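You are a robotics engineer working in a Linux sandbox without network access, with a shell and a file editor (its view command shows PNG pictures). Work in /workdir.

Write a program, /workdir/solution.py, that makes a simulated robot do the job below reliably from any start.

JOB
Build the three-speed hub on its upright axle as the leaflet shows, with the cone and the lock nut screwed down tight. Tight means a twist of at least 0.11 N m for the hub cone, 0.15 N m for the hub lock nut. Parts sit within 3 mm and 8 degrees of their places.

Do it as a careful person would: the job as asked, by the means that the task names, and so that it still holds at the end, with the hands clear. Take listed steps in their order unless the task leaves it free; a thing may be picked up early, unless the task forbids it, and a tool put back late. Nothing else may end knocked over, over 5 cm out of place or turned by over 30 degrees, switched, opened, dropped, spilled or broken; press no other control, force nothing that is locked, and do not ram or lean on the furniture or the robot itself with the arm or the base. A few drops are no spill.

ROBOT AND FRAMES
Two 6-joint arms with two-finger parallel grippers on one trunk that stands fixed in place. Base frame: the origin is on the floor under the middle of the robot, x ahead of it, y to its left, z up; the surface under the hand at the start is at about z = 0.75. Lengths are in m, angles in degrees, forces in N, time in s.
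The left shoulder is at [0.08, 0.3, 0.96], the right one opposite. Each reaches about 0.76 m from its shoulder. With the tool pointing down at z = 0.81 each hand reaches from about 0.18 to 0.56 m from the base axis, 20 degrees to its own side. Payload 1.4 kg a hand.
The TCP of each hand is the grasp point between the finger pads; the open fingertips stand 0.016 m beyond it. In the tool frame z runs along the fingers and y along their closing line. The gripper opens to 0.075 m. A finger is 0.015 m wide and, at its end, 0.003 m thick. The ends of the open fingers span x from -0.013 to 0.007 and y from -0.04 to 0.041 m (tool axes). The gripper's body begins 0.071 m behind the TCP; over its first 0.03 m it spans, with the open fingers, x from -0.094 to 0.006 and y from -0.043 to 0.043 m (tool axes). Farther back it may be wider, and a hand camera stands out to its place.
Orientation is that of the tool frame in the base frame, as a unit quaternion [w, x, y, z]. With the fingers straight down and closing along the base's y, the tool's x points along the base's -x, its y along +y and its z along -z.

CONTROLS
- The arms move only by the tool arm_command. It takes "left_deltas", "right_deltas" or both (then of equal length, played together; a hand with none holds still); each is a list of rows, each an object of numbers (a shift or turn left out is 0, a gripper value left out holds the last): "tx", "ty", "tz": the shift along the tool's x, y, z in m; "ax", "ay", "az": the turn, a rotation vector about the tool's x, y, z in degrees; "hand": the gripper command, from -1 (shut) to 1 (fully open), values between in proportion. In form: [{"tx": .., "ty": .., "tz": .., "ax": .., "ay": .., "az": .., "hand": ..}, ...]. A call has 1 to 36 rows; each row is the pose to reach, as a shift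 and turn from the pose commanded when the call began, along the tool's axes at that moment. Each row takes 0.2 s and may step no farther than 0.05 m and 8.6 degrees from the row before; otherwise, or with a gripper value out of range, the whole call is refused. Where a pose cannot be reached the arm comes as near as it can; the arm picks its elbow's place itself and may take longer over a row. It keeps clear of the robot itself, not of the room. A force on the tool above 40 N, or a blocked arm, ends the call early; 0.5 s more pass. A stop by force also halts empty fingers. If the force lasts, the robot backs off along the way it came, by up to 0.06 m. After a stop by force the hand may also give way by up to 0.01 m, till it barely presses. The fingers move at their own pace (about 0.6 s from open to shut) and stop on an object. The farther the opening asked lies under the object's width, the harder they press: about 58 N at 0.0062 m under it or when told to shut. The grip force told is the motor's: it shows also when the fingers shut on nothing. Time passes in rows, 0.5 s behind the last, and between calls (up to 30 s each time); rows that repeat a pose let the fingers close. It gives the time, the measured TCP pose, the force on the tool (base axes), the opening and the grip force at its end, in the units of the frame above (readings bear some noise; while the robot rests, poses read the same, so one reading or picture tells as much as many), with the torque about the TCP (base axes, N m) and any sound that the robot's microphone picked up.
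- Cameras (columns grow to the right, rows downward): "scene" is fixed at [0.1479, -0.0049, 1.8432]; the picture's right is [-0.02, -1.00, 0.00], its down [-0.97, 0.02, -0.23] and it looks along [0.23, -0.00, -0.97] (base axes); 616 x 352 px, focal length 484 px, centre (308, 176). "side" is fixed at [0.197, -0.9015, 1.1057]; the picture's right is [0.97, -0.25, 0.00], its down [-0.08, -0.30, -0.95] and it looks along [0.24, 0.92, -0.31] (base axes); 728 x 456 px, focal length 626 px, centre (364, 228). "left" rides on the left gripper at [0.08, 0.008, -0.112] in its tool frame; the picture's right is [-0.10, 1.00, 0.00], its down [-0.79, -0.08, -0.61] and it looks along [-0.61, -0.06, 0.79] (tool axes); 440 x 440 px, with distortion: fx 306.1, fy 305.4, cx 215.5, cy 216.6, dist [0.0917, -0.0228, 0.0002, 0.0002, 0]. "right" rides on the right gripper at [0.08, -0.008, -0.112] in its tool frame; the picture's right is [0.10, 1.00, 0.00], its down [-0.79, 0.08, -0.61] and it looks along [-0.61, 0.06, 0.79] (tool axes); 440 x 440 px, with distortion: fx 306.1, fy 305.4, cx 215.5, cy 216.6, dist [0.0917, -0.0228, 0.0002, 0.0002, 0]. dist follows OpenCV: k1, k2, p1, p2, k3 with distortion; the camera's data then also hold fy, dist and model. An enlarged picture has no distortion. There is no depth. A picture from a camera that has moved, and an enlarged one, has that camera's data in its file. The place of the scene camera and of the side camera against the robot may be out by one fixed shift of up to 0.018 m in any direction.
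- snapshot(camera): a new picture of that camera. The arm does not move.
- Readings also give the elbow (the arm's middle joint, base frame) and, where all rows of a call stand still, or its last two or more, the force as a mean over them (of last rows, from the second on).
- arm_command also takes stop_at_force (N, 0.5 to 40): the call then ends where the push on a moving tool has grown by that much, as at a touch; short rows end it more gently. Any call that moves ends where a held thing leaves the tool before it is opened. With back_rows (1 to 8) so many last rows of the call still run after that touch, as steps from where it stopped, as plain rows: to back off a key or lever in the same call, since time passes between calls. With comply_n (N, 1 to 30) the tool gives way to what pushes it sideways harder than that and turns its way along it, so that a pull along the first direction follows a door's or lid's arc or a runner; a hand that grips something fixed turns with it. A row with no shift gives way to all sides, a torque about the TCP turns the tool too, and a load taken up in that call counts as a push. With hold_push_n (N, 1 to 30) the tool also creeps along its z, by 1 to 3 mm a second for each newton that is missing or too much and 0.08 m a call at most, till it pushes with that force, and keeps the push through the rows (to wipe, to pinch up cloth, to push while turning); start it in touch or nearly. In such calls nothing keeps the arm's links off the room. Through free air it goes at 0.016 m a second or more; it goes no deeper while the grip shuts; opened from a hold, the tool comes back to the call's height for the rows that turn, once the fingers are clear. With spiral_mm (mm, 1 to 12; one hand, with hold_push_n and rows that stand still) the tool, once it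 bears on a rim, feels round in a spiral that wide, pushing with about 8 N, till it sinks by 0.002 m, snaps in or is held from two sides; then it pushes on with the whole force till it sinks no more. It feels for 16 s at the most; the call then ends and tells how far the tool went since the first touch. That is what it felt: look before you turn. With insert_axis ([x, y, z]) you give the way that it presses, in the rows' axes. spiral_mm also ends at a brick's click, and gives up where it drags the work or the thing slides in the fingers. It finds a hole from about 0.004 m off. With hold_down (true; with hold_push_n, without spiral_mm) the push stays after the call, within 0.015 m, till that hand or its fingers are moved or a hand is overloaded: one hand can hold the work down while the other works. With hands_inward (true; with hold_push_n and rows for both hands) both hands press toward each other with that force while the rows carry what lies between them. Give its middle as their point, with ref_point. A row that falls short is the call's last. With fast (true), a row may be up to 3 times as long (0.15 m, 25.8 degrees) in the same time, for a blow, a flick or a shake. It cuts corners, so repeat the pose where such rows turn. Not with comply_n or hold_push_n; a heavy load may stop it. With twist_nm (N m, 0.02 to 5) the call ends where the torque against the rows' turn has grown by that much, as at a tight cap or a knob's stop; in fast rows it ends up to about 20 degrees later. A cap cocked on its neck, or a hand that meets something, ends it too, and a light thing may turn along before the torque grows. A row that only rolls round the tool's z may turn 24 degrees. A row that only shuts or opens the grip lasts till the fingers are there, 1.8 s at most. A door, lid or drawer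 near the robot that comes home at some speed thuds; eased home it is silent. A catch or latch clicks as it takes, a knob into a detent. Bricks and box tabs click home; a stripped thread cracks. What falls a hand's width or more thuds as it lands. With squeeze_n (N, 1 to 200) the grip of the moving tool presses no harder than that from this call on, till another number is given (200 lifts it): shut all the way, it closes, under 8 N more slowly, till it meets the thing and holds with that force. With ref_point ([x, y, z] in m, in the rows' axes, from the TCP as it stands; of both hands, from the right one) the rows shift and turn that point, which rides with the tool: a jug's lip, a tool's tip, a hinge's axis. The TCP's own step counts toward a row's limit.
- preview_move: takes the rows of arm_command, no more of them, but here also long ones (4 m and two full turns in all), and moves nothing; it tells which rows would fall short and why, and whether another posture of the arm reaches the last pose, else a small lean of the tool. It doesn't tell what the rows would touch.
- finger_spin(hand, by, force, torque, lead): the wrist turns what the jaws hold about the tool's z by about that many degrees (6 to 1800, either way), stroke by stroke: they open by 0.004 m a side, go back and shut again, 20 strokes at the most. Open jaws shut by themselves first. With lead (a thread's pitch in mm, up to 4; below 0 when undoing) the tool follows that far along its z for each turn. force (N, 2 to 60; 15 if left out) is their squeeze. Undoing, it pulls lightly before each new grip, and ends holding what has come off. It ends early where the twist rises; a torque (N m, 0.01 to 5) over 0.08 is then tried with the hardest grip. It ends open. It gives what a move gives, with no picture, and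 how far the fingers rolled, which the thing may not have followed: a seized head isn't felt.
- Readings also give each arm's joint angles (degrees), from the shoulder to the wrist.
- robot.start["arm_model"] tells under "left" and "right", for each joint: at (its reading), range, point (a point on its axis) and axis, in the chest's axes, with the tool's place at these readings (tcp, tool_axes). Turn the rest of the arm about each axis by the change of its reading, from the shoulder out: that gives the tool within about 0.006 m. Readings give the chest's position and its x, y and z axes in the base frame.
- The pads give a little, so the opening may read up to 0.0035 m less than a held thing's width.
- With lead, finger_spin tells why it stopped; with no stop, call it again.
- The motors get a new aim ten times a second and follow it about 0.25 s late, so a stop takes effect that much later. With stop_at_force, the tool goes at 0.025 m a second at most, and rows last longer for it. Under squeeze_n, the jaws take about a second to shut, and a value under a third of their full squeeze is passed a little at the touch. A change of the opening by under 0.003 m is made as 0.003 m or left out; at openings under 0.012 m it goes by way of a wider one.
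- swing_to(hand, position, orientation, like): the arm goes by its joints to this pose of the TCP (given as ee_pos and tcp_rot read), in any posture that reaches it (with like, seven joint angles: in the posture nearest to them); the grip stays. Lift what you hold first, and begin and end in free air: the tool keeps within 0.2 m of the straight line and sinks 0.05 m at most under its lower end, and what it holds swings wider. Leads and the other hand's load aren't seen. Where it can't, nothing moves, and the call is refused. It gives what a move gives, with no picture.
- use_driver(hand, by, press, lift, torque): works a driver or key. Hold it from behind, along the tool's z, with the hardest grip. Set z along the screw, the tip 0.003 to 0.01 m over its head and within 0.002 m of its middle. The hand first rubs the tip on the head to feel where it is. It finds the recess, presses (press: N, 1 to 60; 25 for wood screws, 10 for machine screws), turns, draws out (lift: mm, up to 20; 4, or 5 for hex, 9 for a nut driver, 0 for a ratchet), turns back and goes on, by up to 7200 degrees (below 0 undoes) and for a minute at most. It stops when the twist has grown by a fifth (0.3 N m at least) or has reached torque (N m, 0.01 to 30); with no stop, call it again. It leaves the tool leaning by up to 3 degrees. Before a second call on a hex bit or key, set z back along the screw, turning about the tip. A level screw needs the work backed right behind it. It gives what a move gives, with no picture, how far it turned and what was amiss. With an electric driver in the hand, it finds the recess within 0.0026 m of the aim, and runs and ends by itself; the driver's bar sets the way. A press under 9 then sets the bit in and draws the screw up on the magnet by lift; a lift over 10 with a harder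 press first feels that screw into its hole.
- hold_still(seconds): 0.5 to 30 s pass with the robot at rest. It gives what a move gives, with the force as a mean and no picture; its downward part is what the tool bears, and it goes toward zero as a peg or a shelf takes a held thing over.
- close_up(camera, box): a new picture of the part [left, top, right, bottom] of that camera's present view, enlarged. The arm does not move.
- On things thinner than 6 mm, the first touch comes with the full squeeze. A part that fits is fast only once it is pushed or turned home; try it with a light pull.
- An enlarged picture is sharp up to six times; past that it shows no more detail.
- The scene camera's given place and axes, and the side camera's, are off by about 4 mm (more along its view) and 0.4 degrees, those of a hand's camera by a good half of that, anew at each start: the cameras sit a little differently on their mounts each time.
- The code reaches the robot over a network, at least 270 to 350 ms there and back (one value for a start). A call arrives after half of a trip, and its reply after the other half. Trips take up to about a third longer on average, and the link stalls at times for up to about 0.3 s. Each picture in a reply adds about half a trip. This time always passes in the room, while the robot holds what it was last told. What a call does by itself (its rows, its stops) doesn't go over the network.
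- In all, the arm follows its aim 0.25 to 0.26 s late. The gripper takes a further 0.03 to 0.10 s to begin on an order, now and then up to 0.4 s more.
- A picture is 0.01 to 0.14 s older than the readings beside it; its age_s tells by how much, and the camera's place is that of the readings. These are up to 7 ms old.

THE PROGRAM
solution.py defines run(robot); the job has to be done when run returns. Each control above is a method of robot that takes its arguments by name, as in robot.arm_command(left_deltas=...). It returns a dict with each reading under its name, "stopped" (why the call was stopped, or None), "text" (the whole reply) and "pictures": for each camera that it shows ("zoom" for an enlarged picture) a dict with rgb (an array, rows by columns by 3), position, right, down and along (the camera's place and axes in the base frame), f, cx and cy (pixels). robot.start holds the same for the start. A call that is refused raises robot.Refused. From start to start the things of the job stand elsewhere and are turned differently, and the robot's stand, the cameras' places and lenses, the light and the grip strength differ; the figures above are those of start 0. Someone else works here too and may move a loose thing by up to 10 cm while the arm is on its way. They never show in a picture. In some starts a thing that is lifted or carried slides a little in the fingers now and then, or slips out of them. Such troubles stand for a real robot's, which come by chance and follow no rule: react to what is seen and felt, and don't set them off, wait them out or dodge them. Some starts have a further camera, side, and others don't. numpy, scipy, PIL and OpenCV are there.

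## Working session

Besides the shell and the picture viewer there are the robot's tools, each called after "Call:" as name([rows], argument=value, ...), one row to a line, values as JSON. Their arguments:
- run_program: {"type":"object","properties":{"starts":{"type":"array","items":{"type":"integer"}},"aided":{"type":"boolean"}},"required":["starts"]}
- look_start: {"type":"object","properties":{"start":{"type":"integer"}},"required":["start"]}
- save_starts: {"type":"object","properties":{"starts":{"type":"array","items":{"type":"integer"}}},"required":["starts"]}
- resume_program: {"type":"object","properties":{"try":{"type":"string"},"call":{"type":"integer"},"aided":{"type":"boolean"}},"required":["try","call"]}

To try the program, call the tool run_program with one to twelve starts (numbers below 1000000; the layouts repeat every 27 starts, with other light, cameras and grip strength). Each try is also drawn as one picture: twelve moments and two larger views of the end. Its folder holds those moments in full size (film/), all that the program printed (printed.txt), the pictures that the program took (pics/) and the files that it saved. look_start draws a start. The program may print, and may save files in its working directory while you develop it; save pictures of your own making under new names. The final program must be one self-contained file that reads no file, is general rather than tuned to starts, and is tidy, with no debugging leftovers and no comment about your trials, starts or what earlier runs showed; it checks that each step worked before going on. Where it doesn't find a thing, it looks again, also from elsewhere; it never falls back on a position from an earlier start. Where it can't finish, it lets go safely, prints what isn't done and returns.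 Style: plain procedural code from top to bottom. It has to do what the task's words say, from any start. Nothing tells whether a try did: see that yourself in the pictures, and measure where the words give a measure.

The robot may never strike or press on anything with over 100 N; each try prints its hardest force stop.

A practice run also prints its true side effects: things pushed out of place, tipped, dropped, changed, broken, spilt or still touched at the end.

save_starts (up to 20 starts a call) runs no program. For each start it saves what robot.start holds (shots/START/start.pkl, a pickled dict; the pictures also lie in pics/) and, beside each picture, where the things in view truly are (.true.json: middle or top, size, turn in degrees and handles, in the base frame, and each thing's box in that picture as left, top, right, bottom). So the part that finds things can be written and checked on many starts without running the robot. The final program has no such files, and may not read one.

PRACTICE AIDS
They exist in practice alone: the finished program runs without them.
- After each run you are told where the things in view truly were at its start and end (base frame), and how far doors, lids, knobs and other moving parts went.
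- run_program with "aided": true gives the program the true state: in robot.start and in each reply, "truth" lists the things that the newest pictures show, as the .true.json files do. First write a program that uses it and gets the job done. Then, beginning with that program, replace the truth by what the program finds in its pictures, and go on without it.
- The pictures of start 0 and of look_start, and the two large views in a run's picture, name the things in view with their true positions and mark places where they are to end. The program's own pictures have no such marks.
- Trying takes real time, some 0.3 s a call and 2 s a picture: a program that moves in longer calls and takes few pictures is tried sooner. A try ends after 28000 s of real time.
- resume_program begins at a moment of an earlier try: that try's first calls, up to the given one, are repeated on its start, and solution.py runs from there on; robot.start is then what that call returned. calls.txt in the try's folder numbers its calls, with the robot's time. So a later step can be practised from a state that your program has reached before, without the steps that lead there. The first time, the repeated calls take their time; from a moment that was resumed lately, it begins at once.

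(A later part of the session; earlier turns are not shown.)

```bash
cd /workdir && cat src/g_search.py src/b_parts.py
```

```text
# ---------------------------------------------------------------- telling parts from the wood

WOOD = np.array([0.20, 0.32], np.float32)
# For each colour: its tint against the wood, and the least and the most that it stands out.
COLOURS = {"brass": ((0.08, 0.6), 0, 2), "grey": ((-0.2, -0.3), 0, 0.7), "blue": ((-0.34, -0.68), 0.55, 2),
           "green": ((-0.9, 0.1), 0.4, 3), "red": ((0.66, -0.2), 0.3, 3)}
# The gear ring's wall may mirror the wood, so that only its top stands out.
GEAR_RING_TOP = [slab(41.9, 42.4, 24.2, 21)]
KINDS = list({kind.name: kind for kind in ORDER}.values())


def against_wood(view):
    """Each pixel's tint less that of the wood round it, and how far apart the two are."""
    tint = (tints(view)[..., :2] - view.arm.grey).astype(np.float32)
    coarse = cv2.resize(tint, (55, 55), interpolation=cv2.INTER_AREA)
    wood = np.broadcast_to(WOOD, coarse.shape)
    for blur, within in ((25, 0.18), (8, 0.12), (5, 0.1)):
        like = (np.linalg.norm((coarse - wood) * (1.5, 1), axis=2, keepdims=True) < within).astype(np.float32)
        weight = cv2.GaussianBlur(like, (0, 0), blur)[..., None]
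        wood = (cv2.GaussianBlur(coarse * like, (0, 0), blur) + 0.01 * wood) / (weight + 0.01)
    tint = tint - cv2.resize(wood, tint.shape[1::-1])
    return tint, np.linalg.norm(tint * (1.5, 1), axis=2)


def silhouette(view, shape, T, shrink=1):
    """The pixels that a shape or a tuple of convex solids covers at pose T (camera frame)."""
    mask = np.zeros((view.rgb.shape[0] // shrink, view.rgb.shape[1] // shrink), np.uint8)

    def pixels(points):
        return (((to_pixels(view, apply(T, points)) + 0.5) / shrink - 0.5).clip(-3000, 3000) * 8).round().astype(np.int32)

    for piece in shape:
        if isinstance(shape, tuple):
            cv2.fillConvexPoly(mask, cv2.convexHull(pixels(piece.corners)), 1, shift=3)
        else:
            spacing = 1.5 if abs(piece["frame"][2, 2]) > 0.9 else 0.4
            for z in np.linspace(piece["low"], piece["high"], 2 + int((piece["high"] - piece["low"]) / spacing)):
                loops = [apply(piece["frame"], np.c_[loop, np.full(len(loop), z)]) for loop in piece["loops"]]
                cv2.fillPoly(mask, [pixels(loop) for loop in loops], 1, shift=3)
    return mask


def grown(mask, radius):
    return cv2.dilate(mask.astype(np.uint8), cv2.getStructuringElement(cv2.MORPH_ELLIPSE, (2 * int(radius) + 1,) * 2))


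def quartered(image):
    return cv2.resize(image.astype(np.float32), None, fx=0.25, fy=0.25, interpolation=cv2.INTER_AREA)


def summed(image, mask):
    """For each pixel: the sum of the image under the mask laid over it."""
    return cv2.filter2D(image.astype(np.float32), -1, mask.astype(np.float32), borderType=cv2.BORDER_CONSTANT)


def colour_map(tint, apart, colour):
    """For each pixel: 1 if it has a part's colour, 0 if it is wood, a little for any other colour."""
    middle, least, most = COLOURS[colour]
    alike = (tint @ unit(np.array(middle)) > 0.8 * np.linalg.norm(tint, axis=2)) & (apart > least) & (apart < most)
    return np.clip((apart - 0.08) / 0.1, 0, 1) * np.where(alike, 1.0, 0.25)


def known_pixels(job, view, margin):
    """The pixels that show the gripper, the stand, the leaflet or a part already found, widened by margin millimetres."""
    back, size = inverse(view.eye), np.array(view.rgb.shape[1::-1])
    mask = silhouette(view, gripper_solids(view.arm.width, 2.5)[:-1], inverse(view.arm.mount))
    for shape, T in [(STAND + AXLE, job.stand), (job.leaflet, np.eye(4))] + [(part.kind.shape, part.pose) for part in job.parts]:
        depth = max((back @ T)[2, 3], 200) if isinstance(shape, list) else 400
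        off_middle = np.abs(to_pixels(view, (back @ T)[:3, 3]) - size / 2)
        if isinstance(shape, tuple) or (off_middle < size / 2 + 170 * view.f / depth).all():
            mask |= grown(silhouette(view, shape, back @ T), 1 + margin * view.f / depth)
    return mask > 0


def slide(view, shape, at, maps):
    """Slides a shape's silhouette over the picture. Returns how well it fills a patch of its colour, and the pose there."""
    like, odd, free = maps
    T = inverse(view.eye) @ at
    inside = silhouette(view, shape, T, 4)
    ring = grown(inside, 2 + view.f / T[2, 3]) - grown(inside, 1)
    if not inside.any():
        return 0.0, at
    x, y, w, h = cv2.boundingRect(ring | inside)
    inside, ring = inside[y:y + h, x:x + w], ring[y:y + h, x:x + w]
    fill = summed(like * free, inside) / np.maximum(summed(free, inside), 0.75 * inside.sum())
    fill -= summed(odd * free, ring) / np.maximum(summed(free, ring), 1)
    row, column = np.unravel_index(fill.argmax(), fill.shape)
    shift = 4 * np.array([column - x - w // 2, row - y - h // 2])
    return fill.max(), pose(on_level(view, to_pixels(view, T[:3, 3]) + shift, TABLE) - at[:3, 3]) @ at


def lying_spread(kind, reach):
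    """How far the pose of a part on the table may be out. It is less sure how a tipped one has come to rest."""
    height, tilt = (2, 3) if kind.proper else (1, 0.3)
    return reach, reach, height, tilt, tilt, 5 if kind.period else 0.01


def fit_lying(view, kind, at, reach, screens):
    """Fits a part that lies near a pose, whichever way it is turned. Returns its pose and the share of its edges found."""
    spread = lying_spread(kind, reach)
    fits = [locate([view], kind.shape, at, spread, reach, screens)]
    if kind.period:
        back, middle = inverse(view.eye), pose((kind.middle, 0, 0))
        turned = [fits[0][0] @ middle @ spin(turn) @ inverse(middle) for turn in np.arange(7.5, kind.period - 3, 7.5)]
        turned.sort(key=lambda T: -edge_score(view, kind.shape, back @ T))
        fits += [locate([view], kind.shape, T, spread, 2, screens) for T in turned[:1 + int(kind.period // 120)]]
    T, found = max(fits, key=lambda fit: fit[1])
    return pose(T[:3, 3], (0, 0, heading(T[:, 0]))), found


def identify(job, view, kinds):
    """The best match between one of the kinds and something unknown in an enlarged picture, as a part with its score."""
    tint, apart = against_wood(view)
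    free, odd = quartered(~known_pixels(job, view, 1.5)), quartered(apart > 0.16)
    likes = {colour: quartered(colour_map(tint, apart, colour)) for colour in COLOURS}
    guesses = []
    for kind in kinds:
        middle = on_level(view, np.array(view.rgb.shape[1::-1]) / 2, TABLE + kind.height / 2) * (1, 1, 0) + UP * TABLE
        yaws = np.arange(0, kind.period or 1, 6.5 if kind is DRIVER else 15 if kind.proper or kind in (PAWL, CLUTCH) else 30)
        slid = [slide(view, shape, pose(middle, (0, 0, yaw)) @ pose((-kind.middle, 0, 0)), (likes[kind.colour], odd, free))
                for yaw in yaws for shape in [kind.shape] + [GEAR_RING_TOP] * (kind is GEAR_RING)]
        guesses.append((*max(slid, key=lambda guess: guess[0]), kind))
    parts = []
    for fill, at, kind in sorted(guesses, key=lambda guess: -guess[0])[:4 + len(kinds) - len(KINDS)]:
        if fill > 0.2:
            T, found = fit_lying(view, kind, at, 8 if kind.proper else 3, screens_near(job, at[:3, 3]))
            T[2, 3] = TABLE
            parts.append(SimpleNamespace(kind=kind, pose=T, score=found * (0.5 + 0.5 * fill), fitted=False, done=False,
                                         base=None, seat=None, way=None))
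    note("identify", view, sorted(parts, key=lambda part: -part.score))
    return max(parts, key=lambda part: part.score, default=None)


# ---------------------------------------------------------------- searching the table

CELL = 5
CELLS = np.stack(np.meshgrid(np.arange(170, 900, CELL), np.arange(-660, 661, CELL), [TABLE], indexing="ij"), -1)[:, :, 0]
LEAFLET = np.r_[box((-3, 250), (-220, 220), (0,)), box((110, 150), (-220, 220), (270,))]


def within_table(job, points):
    return ((points[..., :2] > job.table[0]) & (points[..., :2] < job.table[1])).all(-1)


def map_room(job, wood, looked):
    """Takes the table's edges from where wood was seen, and the leaflet from the wide patch behind the stand without any."""
    solid = cv2.morphologyEx(wood.astype(np.uint8), cv2.MORPH_OPEN, np.ones((5, 5)))
    xs, ys = CELLS[solid.sum(1) > 12, 0, 0], CELLS[0, solid.sum(0) > 12, 1]
    if len(xs) and len(ys):
        job.table = np.array([(xs.min(), ys.min()), (xs.max(), ys.max())])
        job.walls = walls(max(ys.max(), 400), max(xs.max(), 760))
    offsets = np.stack(np.meshgrid(*[np.arange(-250, 251, CELL)] * 2, indexing="ij"), -1)
    behind_stand, best = (CELLS[..., 0] > job.stand[0, 3] + 70) & (np.abs(CELLS[..., 1] - job.stand[1, 3]) < 250), 1.35
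    for yaw in range(-20, 21, 2):
        depth, side = offsets @ toward(yaw)[:2], np.abs(offsets @ toward(yaw + 90)[:2])
        inside = (depth > 0) & (depth < 80) & (side < 210)
        around = (depth > -30) & (depth < 80) & (side < 240) & ~inside
        score = behind_stand * (summed(looked & ~wood, inside / inside.sum()) + summed(wood, around / around.sum()))
        if score.max() > best:
            best, foot = score.max(), pose(CELLS.reshape(-1, 3)[score.argmax()], (0, 0, yaw))
            job.leaflet = (convex(apply(foot, LEAFLET)),)


def wood_cells(view, apart, gripper):
    """The cells of the table that a picture shows as bare wood, and those that it shows at all."""
    local = apply(inverse(view.eye), CELLS)
    pixels, near = to_pixels(view, local), (local[..., 2] > 50) & (np.linalg.norm(local, axis=2) < 700)
    plain = (apart < 0.11) & (np.linalg.norm((tints(view)[..., :2] - view.arm.grey - WOOD) * (1.5, 1), axis=2) < 0.22)
    plain &= grown(cv2.erode(np.uint8(apart > 0.16), np.ones((2, 2))), 3) == 0
    return (near & (sample(np.float32(image & ~gripper), pixels) > 0.9) for image in (plain, np.ones_like(plain)))


def odd_patches(job, view, apart, gripper):
    """The places and widths of patches on the table that are neither wood nor anything known, the largest first."""
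    rows, columns = np.indices(apart.shape)
    odd = (apart > 0.16) & ~known_pixels(job, view, 5) & within_table(job, on_level(view, np.dstack([columns, rows]), TABLE))
    odd = cv2.morphologyEx(odd.astype(np.uint8), cv2.MORPH_OPEN, np.ones((2, 2)))
    odd = cv2.morphologyEx(odd, cv2.MORPH_CLOSE, np.ones((5, 5)))
    count, labels, stats, _ = cv2.connectedComponentsWithStats(odd)
    cut = grown(gripper, 2) > 0
    cut[:3] = cut[:, :3] = cut[:, -3:] = True
    patches = []
    for k in 1 + np.argsort(-stats[1:count, cv2.CC_STAT_AREA]):
        place = on_level(view, stats[k, :2] + stats[k, 2:4] / 2, TABLE + 8)
        scale = apply(inverse(view.eye), place)[2] / view.f
        area, width = stats[k, cv2.CC_STAT_AREA] * scale ** 2, stats[k, 2:4].max() * scale
        near = np.linalg.norm(place - view.eye[:3, 3]) < 580
        if near and area > max(45, 0.1 * width ** 2) and width < 190 and not cut[labels == k].any():
            patches.append((place, width))
    return patches


def middle_of(part):
    return apply(part.pose, (part.kind.middle, 0, 0))


def cut_off(view, part):
    pixels = to_pixels(view, apply(inverse(view.eye) @ part.pose, part.kind.studs))
    return (pixels < 2).any() or (pixels > np.array(view.rgb.shape[1::-1]) - 3).any()


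def name_patch(job, arm, kinds, place, width):
    """Enlarges a patch and notes the parts in it. Tells whether there were any."""
    view, count = close_up(arm, place, 1.3 * width + 25), len(job.parts)
    while (part := identify(job, view, kinds)) is not None and part.score > 0.44:
        if cut_off(view, part):
            centred = close_up(arm, middle_of(part) + UP * part.kind.height / 2, 2.6 * part.kind.radius + 25)
            whole = identify(job, centred, kinds)
            part = whole if whole is not None and whole.score > 0.44 else part
        rivals = [other for other in job.parts if not other.fitted
                  and np.linalg.norm((middle_of(other) - middle_of(part))[:2]) < 0.7 * (other.kind.radius + part.kind.radius)]
        if any(other.score >= part.score for other in rivals):
            break
        job.parts = [other for other in job.parts if all(other is not rival for rival in rivals)] + [part]
        note("FOUND", part.kind.name, middle_of(part)[:2], heading(part.pose[:, 0]), part.score)
    return len(job.parts) > count


def lookouts(arm):
    """Poses high above the table from which the arm can look over it."""
    poses = [tool_pose(arm.points[0] * (1, 1, 0) + reach * toward(yaw) + (0, 0, 1000), yaw, pitch)
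             for reach, yaw, pitch in product(range(170, 471, 60), arm.outward * np.arange(-75, 61, 15), (-12, 0, 12, 24))]
    return [T for T in poses if 170 < T[0, 3] < 530 and arm.outward * T[1, 3] > 0 and reaches(arm, T, 5)]


def in_sight(arm, T, cells, screens):
    """Which cells the camera sees from near by and past the shut fingers and the screens, with the tool at T."""
    eye = T @ arm.mount
    local = apply(inverse(eye), cells)
    across, down = np.abs(local[:, 0]) / np.maximum(local[:, 2], 1), local[:, 1] / np.maximum(local[:, 2], 1)
    seen = (across < 0.62) & (down > -0.62) & (down < np.minimum(0.3, 1.3 * across - 0.24))
    seen &= np.linalg.norm(local, axis=1) < 530
    seen[seen] = ~covered(screens, cells[seen], eye[:3, 3])
    return seen


def tall_things(job):
    solids = [apply(job.stand, prism(10, 0, AXLE_TIP)), apply(job.stand, box((-22, 22), (-26, 26), (0, 20)))]
    solids += [apply(part.pose, prism(part.kind.radius, 0, part.kind.height))
               for part in job.parts if part.pose[2, 3] + part.kind.height > TABLE + 20]
    return tuple(convex(corners) for corners in solids) + job.leaflet


def taken_cells(job):
    """The cells under and close round the stand, the leaflet and the parts already found."""
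    taken = (np.abs(apply(inverse(job.stand), CELLS)[..., :2]) < (42, 62)).all(2)
    for solid in job.leaflet:
        taken |= distance_to(solid, CELLS.reshape(-1, 3) + 5 * UP).reshape(taken.shape) < 8
    for part in job.parts:
        taken |= np.linalg.norm((CELLS - middle_of(part))[..., :2], axis=2) < part.kind.radius + 7
    return taken


def go_to_lookout(job, weights, least):
    """Moves the arm that can see most of the weighted cells for the shortest way. Returns it, or None if none sees enough."""
    cells, weights, screens = CELLS[weights > 0], weights[weights > 0], tall_things(job)
    stride, options = 1 + len(cells) // 1200, []
    for arm in job.arms:
        other = other_arm(job, arm)
        for T in arm.lookouts:
            gain = stride * weights[::stride] @ in_sight(arm, T, cells[::stride], screens)
            way = np.linalg.norm(difference(T, arm.aim) * (1, 1, 1, 4, 4, 4))
            if gain > least and way > 50:
                options.append((gain / (600 + way + np.linalg.norm(difference(parking_pose(other), other.aim)[:3])), arm, T))
    for _, arm, T in sorted(options, key=lambda option: -option[0]):
        if clearance(job, T, gripper_solids(0), job.fixed_points) > 15:
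            make_room(job, arm, T)
            if arm.opening:
                set_fingers(arm, 0, squeeze_n=200)
            if plan_route(job, arm, arm.aim, T):
                travel(job, arm, T)
                return arm
    return None


def missing(job):
    found = [part.kind.proper or part.kind for part in job.parts]
    return [kind for kind in KINDS if found.count(kind) < ORDER.count(kind)]


def search(job, near=None, mapping=False):
    """Looks over the table, or the part of it near a point, for parts not yet found; with mapping, also for its edges."""
    area = (np.abs(CELLS[..., 1] - job.stand[1, 3]) < 500) & (CELLS[..., 0] < 770)
    area &= True if near is None else np.linalg.norm(CELLS[..., :2] - near[:2], axis=2) < 135
    wood, looked, tries, puzzles = np.zeros_like(area), np.zeros_like(area), np.zeros(area.shape), []
    for _ in range(30 if near is None else 6):
        unknown = area & ~wood & ~taken_cells(job) & (within_table(job, CELLS) | (mapping & ~looked))
        unknown = cv2.morphologyEx(unknown.astype(np.uint8), cv2.MORPH_OPEN, np.ones((2, 2))) > 0
        if not missing(job):
            unknown &= mapping & ~looked
        arm = go_to_lookout(job, unknown * 0.3 ** tries, 2 if missing(job) else 400)
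        if arm is None:
            break
        view = snapshot(arm)
        apart, gripper = against_wood(view)[1], silhouette(view, gripper_solids(arm.width, 2.5)[:-1], inverse(arm.mount)) > 0
        bare, shown = wood_cells(view, apart, gripper)
        wood, looked = wood | bare, looked | shown
        tries += in_sight(arm, arm.aim, CELLS.reshape(-1, 3), tall_things(job)).reshape(area.shape)
        if mapping:
            map_room(job, wood, looked)
        note("scan", job, view, wood, looked, unknown)
        done = []
        while missing(job):
            patches = [(place, width) for place, width in odd_patches(job, view, apart, gripper)
                       if sum(np.linalg.norm(place - other) < 15 for other in puzzles + 2 * done) < 2]
            if not patches:
                break
            done.append(patches[0][0])
            tipped = [kind for kind in TIPPED if not mapping and kind.proper in missing(job)]
            if not name_patch(job, arm, KINDS + tipped, *patches[0]):
                puzzles.append(patches[0][0])
# ---------------------------------------------------------------- the stand and the parts (origin: middle of the underside)

AXLE_TIP = 160.9
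SUN_TOP = 92.3
LEAD = 1.0
STAND = ([slab(0, 4.8, oblong(35, 55))]
         + [slab(4.8, 6.05, circle(4.4, (27 * a, 47 * b))) for a in (1, -1) for b in (1, -1)]
         + [slab(4.8, 18.4, oblong(21.9, 25.9), edges="t"), slab(18.4, 25.2, 9, edges=""), slab(25.2, 27.8, 12.9)])
AXLE = [slab(27.8, 79.5, 7.75, edges="ts"), slab(79.5, SUN_TOP, 7.4, edges=""), slab(SUN_TOP, 94.9, 4.72, edges=""),
        slab(94.9, 127.2, 4.72), slab(127.2, AXLE_TIP - 1, 4.75, edges="s"), slab(AXLE_TIP - 1, AXLE_TIP, 3.8, edges="t")]
STAND_POINTS = studs(STAND + AXLE + [slab(4, 4.8, oblong(35 - inset, 55 - inset)) for inset in (2.5, 5, 8)])
FINGER_RIM = np.array([(0, 13.8), (1, 14.2), (1.8, 14.9), (2.5, 14.2), (2.9, 13), (7.2, -12), (15, -31)])
PLANET_PINS = [spin(angle) @ pose((14.25, 0, 8)) for angle in (-30, 90, 210)]
PAWL_PINS = [spin(angle) @ pose((15.5, 0, 8), (0, 0, 90)) for angle in (0, 180)]


def finger_rims(width):
    """The outer rims of the two fingers as the hand's camera sees them, and their pose in the tool's frame."""
    line = np.r_[FINGER_RIM, FINGER_RIM[-2:0:-1]] + (width / 2, 0)
    return [slab(5.9, 6, line * (sign, 1), edges="t") for sign in (1, -1)], pose(turn=np.full(3, 120 / 3 ** 0.5))


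def ball_cage(radius, bore):
    return [slab(0, 0.8, radius, bore), slab(0.8, 6.1, radius - 1, bore + 1, edges=""), slab(6.1, 6.9, radius, bore)]


def pins(places, radius, top):
    return [piece for T in places for piece in (slab(8, top - 0.8, circle(radius, T[:2, 3], 24)),
                                                slab(top - 0.8, top, circle(radius - 0.8, T[:2, 3], 24), edges="t"))]


def make_kind(name, colour, shape, period, width, band, grips=None, middle=0.0):
    """A kind of part. It looks the same every period degrees (0: round).

    The fingers take it by its width, in a band of heights round the point (middle, 0); grips lists the headings
    that the hand may have against it.
    """
    points = studs(shape)
    return SimpleNamespace(name=name, colour=colour, shape=shape, period=period, width=width, band=band,
                           grips=range(0, 360, 10) if grips is None else grips, middle=middle, studs=points,
                           radius=np.linalg.norm(points[:, :2] - (middle, 0), axis=1).max(), height=points[:, 2].max(),
                           proper=None)


def tipped_kind(kind, tilt, side=0.0):
    """A kind as it may lie after a fall: tilted toward x, over its side at that heading. It is taken across its widest place."""
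    frame = pose(turn=(0, tilt, 0)) @ spin(-side)
    points = apply(frame, kind.studs)
    low, high = points.min(0), points.max(0)
    widest = points[(points[:, 1] < low[1] + 0.5) | (points[:, 1] > high[1] - 0.5)]
    x, y, z = (widest.min(0) + widest.max(0)) / 2
    shape = [{**piece, "frame": pose((-x, -y, -low[2])) @ frame} for piece in kind.shape]
    period = kind.period if tilt == 180 else 180 if kind in REVERSIBLE and kind is not PAWL else 360
    tipped = make_kind("tipped " + kind.name, kind.colour, shape, period, high[1] - low[1],
                       (max(0.4, z - low[2] - 4), z - low[2] + 4), None if tilt > 170 else (0, 180))
    tipped.proper = kind
    return tipped


SPROCKET_OUTLINE = toothed(14, [(-0.37, 25.1), (-0.07, 31.2), (0.07, 31.2), (0.37, 25.1)])
PLANET_OUTLINE = toothed(14, [(-0.36, 5.83), (-0.14, 7.08), (0.14, 7.08), (0.36, 5.83)])
PAWL_OUTLINE = [4.03 * toward(angle)[:2] for angle in np.linspace(80, 280, 25)] + [(14.45, -1.42), (14.45, 1.42)]
CLUTCH_OUTLINE = [apply(spin(angle), corner)[:2] for angle in range(0, 360, 90)
                  for corner in [(17, -3.5, 0), (17, 3.5, 0)] + [12 * toward(a) for a in np.linspace(17, 73, 10)]]

LARGE_CAGE = make_kind("large ball cage", "brass", ball_cage(12.87, 8.47), 0, 25.7, (1, 7))
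DRIVER = make_kind("sprocket driver", "grey", [
    slab(0, 2.5, SPROCKET_OUTLINE, 8.27), slab(2.5, 6.05, 18.65, 8.27, edges="ts"), slab(6.05, 23.7, 16.24, 8.27, edges="s"),
    slab(23.7, 24.8, 15.65, 9.4, edges="t")], 360 / 14, 32.5, (15, 25))
BALL_RING = make_kind("brass ball ring", "brass", [
    slab(0.6, 2.6, 28, 16.4, edges="bs"), slab(2.6, 3.2, 27.4, 16.5, edges="t"), slab(3.2, 11.2, 24.8, 16.35, edges="ts"),
    slab(11.2, 11.8, 24.2, 16.35, edges="t")], 0, 49.6, (4.5, 12))
SPRING = make_kind("red spring", "red", [slab(0, 0.6, 10.5, 9.2, edges="b"), slab(0.6, 8.2, 10.8, 8.9, edges="s"),
                                         slab(8.2, 8.8, 10.5, 9.2, edges="t")], 0, 22, (1, 8.5))
CLUTCH = make_kind("sliding clutch", "grey", [slab(0, 7.8, CLUTCH_OUTLINE, 8.34)], 90, 34, (1, 8), range(0, 360, 90))
CARRIER = make_kind("planet carrier", "grey", [slab(0.6, 7.4, 20.5, 8.27), slab(7.4, 8, 19.9, 9.2, edges="t")]
                    + pins(PLANET_PINS, 2.2, 27.1), 120, 41, (1, 8))
PLANET = make_kind("planet gear", "brass", [slab(0, 12, PLANET_OUTLINE, 2.37)], 360 / 14, 13, (4, 12))
GEAR_RING = make_kind("gear ring", "grey", [slab(0, 41.9, 24.4, 22, edges="bs"), slab(30, 42.3, 22, 20.3, edges=""),
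                                            slab(41.9, 42.4, 23.9, 22, edges="t")], 0, 48.8, (30, 42))
PLATE = make_kind("pawl plate", "grey", [slab(0, 7.9, 20.5, 8.2, *[circle(2.42, T[:2, 3], 24) for T in PLANET_PINS]),
                                         slab(7.9, 15.6, 10.6, 8.2, edges="ts"), slab(15.6, 16, 10.2, 8.6, edges="t")]
                  + pins(PAWL_PINS, 1.82, 17), 360, 41, (1.5, 8))
PAWL = make_kind("blue pawl", "blue", [slab(0, 8.85, PAWL_OUTLINE, 2)], 360, 18.5, (3, 9), (0, 90, 180, 270), 5.2)
SHELL = make_kind("hub shell", "grey", [
    slab(0, 4.3, 27.8, edges="bs"), slab(4.3, 6.55, 36), slab(6.55, 62.3, 27.8, edges="s"), slab(62.3, 64.6, 36),
    slab(64.6, 72.7, 27.9, edges="ts"), slab(72.7, 79.8, 19.05, 5.36, edges="ts"), slab(79.8, 83.2, 19.05, 11.46, edges="s"),
    slab(83.2, 84, 18.25, 12.26, edges="t")], 0, 38.1, (74.5, 84))
SMALL_CAGE = make_kind("small ball cage", "brass", ball_cage(10.88, 5.48), 0, 21.8, (1, 7))
CONE = make_kind("hub cone", "grey", [slab(0, 10.2, 12.2, 4.85), slab(10.2, 10.8, 11.6, 5.95, edges="t")],
                 0, 24.5, (3, 11))
SPACER = make_kind("green spacer", "green", [slab(0.5, 7.4, 10.03, 5.3), slab(7.4, 8.05, 9.5, 6.05, edges="t")],
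                   0, 20, (1, 8))
NUT = make_kind("lock nut", "grey", [slab(0, 8, circle(9.86, corners=6), 5.22)], 60, 17, (1.5, 8), range(0, 360, 60))
ORDER = [LARGE_CAGE, DRIVER, BALL_RING, SPRING, CLUTCH, CARRIER, PLANET, PLANET, PLANET, GEAR_RING, PLATE, PAWL, PAWL,
         SHELL, SMALL_CAGE, CONE, SPACER, NUT]
REVERSIBLE = [LARGE_CAGE, SPRING, CLUTCH, PLANET, PAWL, SMALL_CAGE, SPACER, NUT]
TIPPED = [tipped_kind(*rest) for rest in (
    (LARGE_CAGE, 90), (DRIVER, 180), (DRIVER, 122), (BALL_RING, 180), (SPRING, 90), (CLUTCH, 90, 45), (CARRIER, 180),
    (CARRIER, 120, 30), (PLANET, 90, 180 / 14), (GEAR_RING, 90), (PLATE, 90, 90), (PLATE, 174.5, 90), (PLATE, 174.5, 270),
    (PAWL, 90, 80), (SMALL_CAGE, 90), (CONE, 90), (SPACER, 90), (NUT, 90, 30))]
```

```bash
cd /workdir && cat src/d_arm.py && cat ed.py && cat t84.py
```

```text
# ---------------------------------------------------------------- the arms

JOINTS = [0, 1, 3, 4, 5, 6]
WIDEST = 75.0
# An arm's flaws: six joint offsets, two sag factors, its base's shift and tilt, its hand's shift and turn.
USUAL_FLAWS = np.r_[np.zeros(6), 1, 1, np.zeros(5), 1.5, 0, 2.3, np.zeros(3)]
FLAW_SPREAD = np.r_[1, 1, 1, 1.5, 2.5, 2.5, 0.3, 0.3, 2.5, 2.5, 2.5, 0.8, 0.8, 1, 1, 1, 0.3, 0.3, 0.3]
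SAG = np.array([(0, 1.6, 1.5, 0, 0, 0), (0, 0, 0, 4.4, 4.4, 0)]) / 1000  # degrees per mm of lever: arm, wrist


def tool_pose(place, yaw, pitch):
    """The fingers close level and point down, leaning by pitch toward the heading yaw."""
    return pose(place) @ spin(yaw) @ pose(turn=(0, 180 - pitch, 0))


def pitch_of(T):
    return np.degrees(np.arctan2(T[:3, 2] @ toward(yaw_of(T)), -T[2, 2]))


def make_arm(robot, side):
    model = robot.start["arm_model"][side]
    chest = np.eye(4)
    chest[:3, :3], chest[:3, 3] = np.transpose(robot.start["chest axes"]), np.multiply(robot.start["chest position"], 1000)
    home = pose(np.multiply(model["tcp"], 1000), Rotation.from_matrix(np.transpose(model["tool_axes"])).as_rotvec(degrees=True))
    arm = SimpleNamespace(robot=robot, side=side, outward=1 if side == "left" else -1, home=chest @ home,
                          rest=np.array(model["at"])[JOINTS], limits=np.array(model["range"])[JOINTS],
                          points=apply(chest, np.array(model["point"])[JOINTS] * 1000),
                          axes=unit(np.array(model["axis"])[JOINTS]) @ chest[:3, :3].T,
                          flaws=USUAL_FLAWS, opening=WIDEST, width=WIDEST, held=None, grip=None, hold=None, adrift=True,
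                          bias=np.eye(4), post=None, reply=robot.start)
    arm.stated_mount = inverse(arm.home) @ make_view(robot.start["pictures"][side]).stated
    arm.mount = arm.stated_mount.copy()
    arm.read = arm.command = arm.home
    arm.aim = true_pose(arm, arm.home)
    return arm


def forward(arm, joints):
    """The tool's pose at these joint angles, and its change for each joint (per radian)."""
    turns = Rotation.from_rotvec(arm.axes * (joints - arm.rest)[:, None], degrees=True).as_matrix()
    R, t, axes, points = np.eye(3), np.zeros(3), [], []
    for turn, axis, point in zip(turns, arm.axes, arm.points):
        axes.append(R @ axis)
        points.append(R @ point + t)
        R = R @ turn
        t = points[-1] - R @ point
    T = np.eye(4)
    T[:3, :3], T[:3, 3] = R @ arm.home[:3, :3], R @ arm.home[:3, 3] + t
    return T, np.c_[np.cross(axes, T[:3, 3] - np.array(points)), axes].T


def room_left(arm, joints):
    """How many degrees the joints are from the nearest limit or from a straight elbow."""
    return min((joints - arm.limits[:, 0]).min(), (arm.limits[:, 1] - joints).min(), joints[2] - 22)


def solve_joints(arm, T, joints=None):
    """Joint angles for a tool pose, and their room to the limits (below 0: out of reach)."""
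    joints = np.r_[bearing(arm, T[:3, 3]), arm.rest[1:]] if joints is None else joints.copy()
    scale = np.r_[np.full(3, 0.005), np.ones(3)]
    for _ in range(25):
        now, slopes = forward(arm, joints)
        error = np.r_[T[:3, 3] - now[:3, 3], cv2.Rodrigues(T[:3, :3] @ now[:3, :3].T)[0].ravel()] * scale
        if np.abs(error).max() < 2e-5:
            return joints, room_left(arm, joints)
        slopes = slopes * scale[:, None]
        step = np.degrees(slopes.T @ np.linalg.solve(slopes @ slopes.T + 1e-5 * np.eye(6), error))
        joints += step * min(1, 25 / np.abs(step).max())
    return joints, -90.0


def bend(arm, joints, flaws):
    """How far the joints truly are from their readings: fixed offsets and the sag under the arm's weight."""
    T, slopes = forward(arm, joints)
    levers = slopes[2] + np.cross(slopes[3:].T, T[:3, :3] @ (-35, 0, -90))[:, 2]
    return flaws[:6] - flaws[6:8] @ SAG * levers


def end_flaws(arm, flaws):
    return pose(arm.points[0] + flaws[8:11], (*flaws[11:13], 0)) @ pose(-arm.points[0]), pose(flaws[13:16], flaws[16:])


def flawed_pose(arm, joints, flaws):
    base, hand = end_flaws(arm, flaws)
    return base @ forward(arm, joints + bend(arm, joints, flaws))[0] @ hand


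def true_pose(arm, read):
    return flawed_pose(arm, solve_joints(arm, read)[0], arm.flaws)


def command_for(arm, T, near=None):
    """The pose to command so that the tool truly gets to T, with its joint angles and their room to the limits."""
    base, hand = end_flaws(arm, arm.flaws)
    joints, spare = solve_joints(arm, inverse(base) @ T @ inverse(hand), near)
    told = joints - bend(arm, joints - bend(arm, joints, arm.flaws), arm.flaws)
    return forward(arm, told)[0], joints, min(spare, room_left(arm, told))


def reaches(arm, T, margin=3.0):
    return command_for(arm, T)[2] >= margin


def stretch(arm, T):
    """By how many degrees the elbow is straighter at a pose than is good: nearly stretched, the arm steers badly."""
    return max(0.0, 62 - command_for(arm, T)[1][2])


def bearing(arm, point):
    return heading(np.subtract(point[:2], arm.points[0, :2]))


def extent(arm, point):
    return np.linalg.norm(np.subtract(point[:2], arm.points[0, :2]))


def take_readings(arm, reply):
    w, x, y, z = reply[arm.side + "_tcp_rot"]
    arm.read = pose(np.multiply(reply[arm.side + "_ee_pos"], 1000), Rotation.from_quat([x, y, z, w]).as_rotvec(degrees=True))
    arm.width = reply[arm.side + "_width"] * 1000
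    arm.reply = reply


def check_load(arm):
    if arm.held and "left the tool" in (arm.reply["stopped"] or ""):
        part, arm.held = arm.held, None
        part.pose = tool_now(arm) @ arm.grip
        raise Lost(part, "slipped out of the fingers")


def tool_now(arm):
    return true_pose(arm, arm.read)


def between(arm, A, B, step=30.0, turn=6.0):
    """Poses from A (left out) to B, on an arc round the arm's base."""
    base = pose(arm.points[0])
    angles = bearing(arm, A[:3, 3]), bearing(arm, B[:3, 3])
    first, last = (spin(-angle) @ inverse(base) @ T for angle, T in zip(angles, (A, B)))
    change, swing = difference(last, first), angles[1] - angles[0]
    length = np.hypot(np.linalg.norm(change[:3]), np.radians(swing) * max(extent(arm, A[:3, 3]), extent(arm, B[:3, 3])))
    count = int(np.ceil(max(length / step, (np.linalg.norm(change[3:]) + abs(swing)) / turn, 1)))
    return [base @ spin(angles[0] + swing * share) @ nudged(first, change * share) for share in np.arange(1, count + 1) / count]


def row_to(arm, command):
    step = inverse(arm.command) @ command
    return dict(zip(("tx", "ty", "tz", "ax", "ay", "az"), np.r_[step[:3, 3] / 1000, turn_of(step)].tolist()))


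def follow(arm, poses, opening=None, **options):
    """Runs the tool through true poses, a row each. Tells whether it got to the end unstopped."""
    joints, fingers = None, {} if opening is None else {"hand": float(np.clip(2 * opening / WIDEST - 1, -1, 1))}
    for first in range(0, len(poses), 36):
        rows = []
        for T in poses[first:first + 36]:
            command, joints, _ = command_for(arm, T, joints)
            rows.append({**row_to(arm, command), **fingers})
        try:
            reply = arm.robot.arm_command(**{arm.side + "_deltas": rows}, **options)
        except arm.robot.Refused as refusal:
            raise Trouble(f"the {arm.side} arm refused a move: {refusal}") from refusal
        take_readings(arm, reply)
        arm.opening = arm.opening if opening is None else opening
        if reply["stopped"] or "out of reach" in reply["text"]:
            arm.command, arm.aim, arm.adrift = arm.read, tool_now(arm), True
            check_load(arm)
            return False
        arm.command, arm.aim = command, T
    return True


def meets_body(arm, T):
    """Asks the robot whether its own body would keep the arm from coming down to a pose, with a little to spare."""
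    poses = between(arm, arm.aim, raised(T, 130), 120, 30) + [pose((-4, 0, -3)) @ T]
    try:
        text = arm.robot.preview_move(**{arm.side + "_deltas": [row_to(arm, command_for(arm, S)[0]) for S in poses]})["text"]
    except arm.robot.Refused:
        return False
    note("preview", arm.side, T[:3, 3], yaw_of(T), pitch_of(T), len(poses), text[:150])
    return text.split(" (")[0].endswith(f" {len(poses)}") and "other arm" not in text


def move(arm, goal, step=20.0, settle=2, **options):
    return follow(arm, between(arm, arm.aim, goal, step) + [goal] * settle, **options)


def set_fingers(arm, opening, **options):
    follow(arm, [arm.aim] * 2, opening, **options)


def regain_command(arm):
    """Makes the commanded pose known exactly by naming it outright. For free air only."""
    for aim in (arm.aim, raised(tool_now(arm), 6)):
        command = command_for(arm, aim)[0]
        x, y, z, w = Rotation.from_matrix(command[:3, :3]).as_quat().tolist()
        try:
            reply = arm.robot.swing_to(hand=arm.side, position=(command[:3, 3] / 1000).tolist(), orientation=[w, x, y, z],
                                       like=list(arm.reply[arm.side + "_joint angles"]))
        except arm.robot.Refused:
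            continue
        take_readings(arm, reply)
        arm.adrift = bool(arm.reply["stopped"])
        arm.command, arm.aim = (arm.read, tool_now(arm)) if arm.adrift else (command, aim)
        return check_load(arm)


# ---------------------------------------------------------------- the hand cameras

def placed(arm, picture):
    """A view that knows the tool's and the camera's true poses."""
    view = make_view(picture)
    view.arm, view.read = arm, view.stated @ inverse(arm.stated_mount)
    view.tool = true_pose(arm, view.read)
    view.eye = view.tool @ arm.mount
    view.hand = (gripper_solids(arm.width, 0.8), inverse(arm.mount))
    return view


def snapshot(arm):
    return placed(arm, arm.robot.snapshot(camera=arm.side)["pictures"][arm.side])


def close_up(arm, point, field, eye=None):
    """An enlarged picture, about field millimetres wide, round a point of the room."""
    lens = arm.robot.start["pictures"][arm.side]
    size = lens["rgb"].shape[0]
    x, y, depth = apply(inverse(tool_now(arm) @ arm.mount if eye is None else eye), point)
    half = np.clip(field / 2 * lens["f"] / max(depth, 50), size / 12, size / 2)
    middle = np.array([x, y]) / max(depth, 50)
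    middle = middle * (1 + lens["dist"][0] * (middle @ middle)) * lens["f"] + (lens["cx"], lens["cy"])
    middle = np.clip(middle, half, size - half)
    return placed(arm, arm.robot.close_up(camera=arm.side, box=np.r_[middle - half, middle + half].tolist())["pictures"]["zoom"])


def viewpoint(arm, point, yaw, pitch, distance, rise=-0.3):
    """The tool pose from which the camera sees a point at that distance; rise is its place in the picture's height."""
    T = tool_pose((0, 0, 0), yaw, pitch)
    return pose(point - apply(T @ arm.mount, unit(np.array([0, rise, 1.0])) * distance)) @ T
def sub(path, old, new):
    p='/workdir/src/'+path; s=open(p).read()
    assert s.count(old)==1, (path, s.count(old), old[:60])
    open(p,'w').write(s.replace(old,new))
def func(path, name, new):
    import re
    p='/workdir/src/'+path; s=open(p).read()
    m=re.search(r'^def %s\(.*?(?=^\S|\Z)'%name, s, re.S|re.M); assert m, name
    m=re.search(r'^def %s\(.*?\n(?:(?:[ \t].*)?\n)*'%name, s, re.M)
    tail='\n\n' if s[m.end():].strip() else ''
    open(p,'w').write(s[:m.start()]+(new.strip('\n')+'\n'+tail if new.strip() else '')+s[m.end():])
exec(open('t76.py').read().split("if __name__")[0])
for k in TIPPED: print(k.name,k.period,round(k.width,1),np.round(k.band,1),round(k.radius,1),round(k.height,1))
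def note(tag,*a):
    if tag=='identify':
        view,parts=a; IM.append(overlay(view,[(p.kind.shape,inverse(view.eye)@p.pose,[]) for p in parts[:1]])); print('   ',['%s %.2f |'%(p.kind.name,p.score) for p in parts[:3]])
IM=[]
for d,cp,kind,ns in (('runs/045_start420',10,PLATE,[(923,0),(929,1),(953,0)]),('runs/045_start417',12,PAWL,[(1075,0),(1078,0),(1092,0)])):
    job=restore(R(),d+'/cp_%d.pkl'%cp); job.tried=[]; parked(job)
    job.parts=[p for p in job.parts if p.fitted or p.kind is not kind]
    for n,a in ns:
        t=time.time(); part=identify(job,load(d,n,job.arms[a],0),KINDS+[k for k in TIPPED if k.proper is kind]); print(round(time.time()-t,1),part.pose[:2,3],heading(part.pose[:,0]))
    job.parts.append(part); t=time.time()
    try: w=choose_turnover(job,part); print(w.arm.side,w.pitch,w.grip,w.gap,w.end,w.cost,lean_after(part.kind,hold_of(part.kind,w.grip,w.pitch),w.end),w.at[:3,3],time.time()-t)
    except Trouble as e: print(e)
cv2.imwrite('m.png',cv2.resize(np.hstack(IM),None,fx=.7,fy=.7,interpolation=cv2.INTER_AREA)[...,::-1])
```

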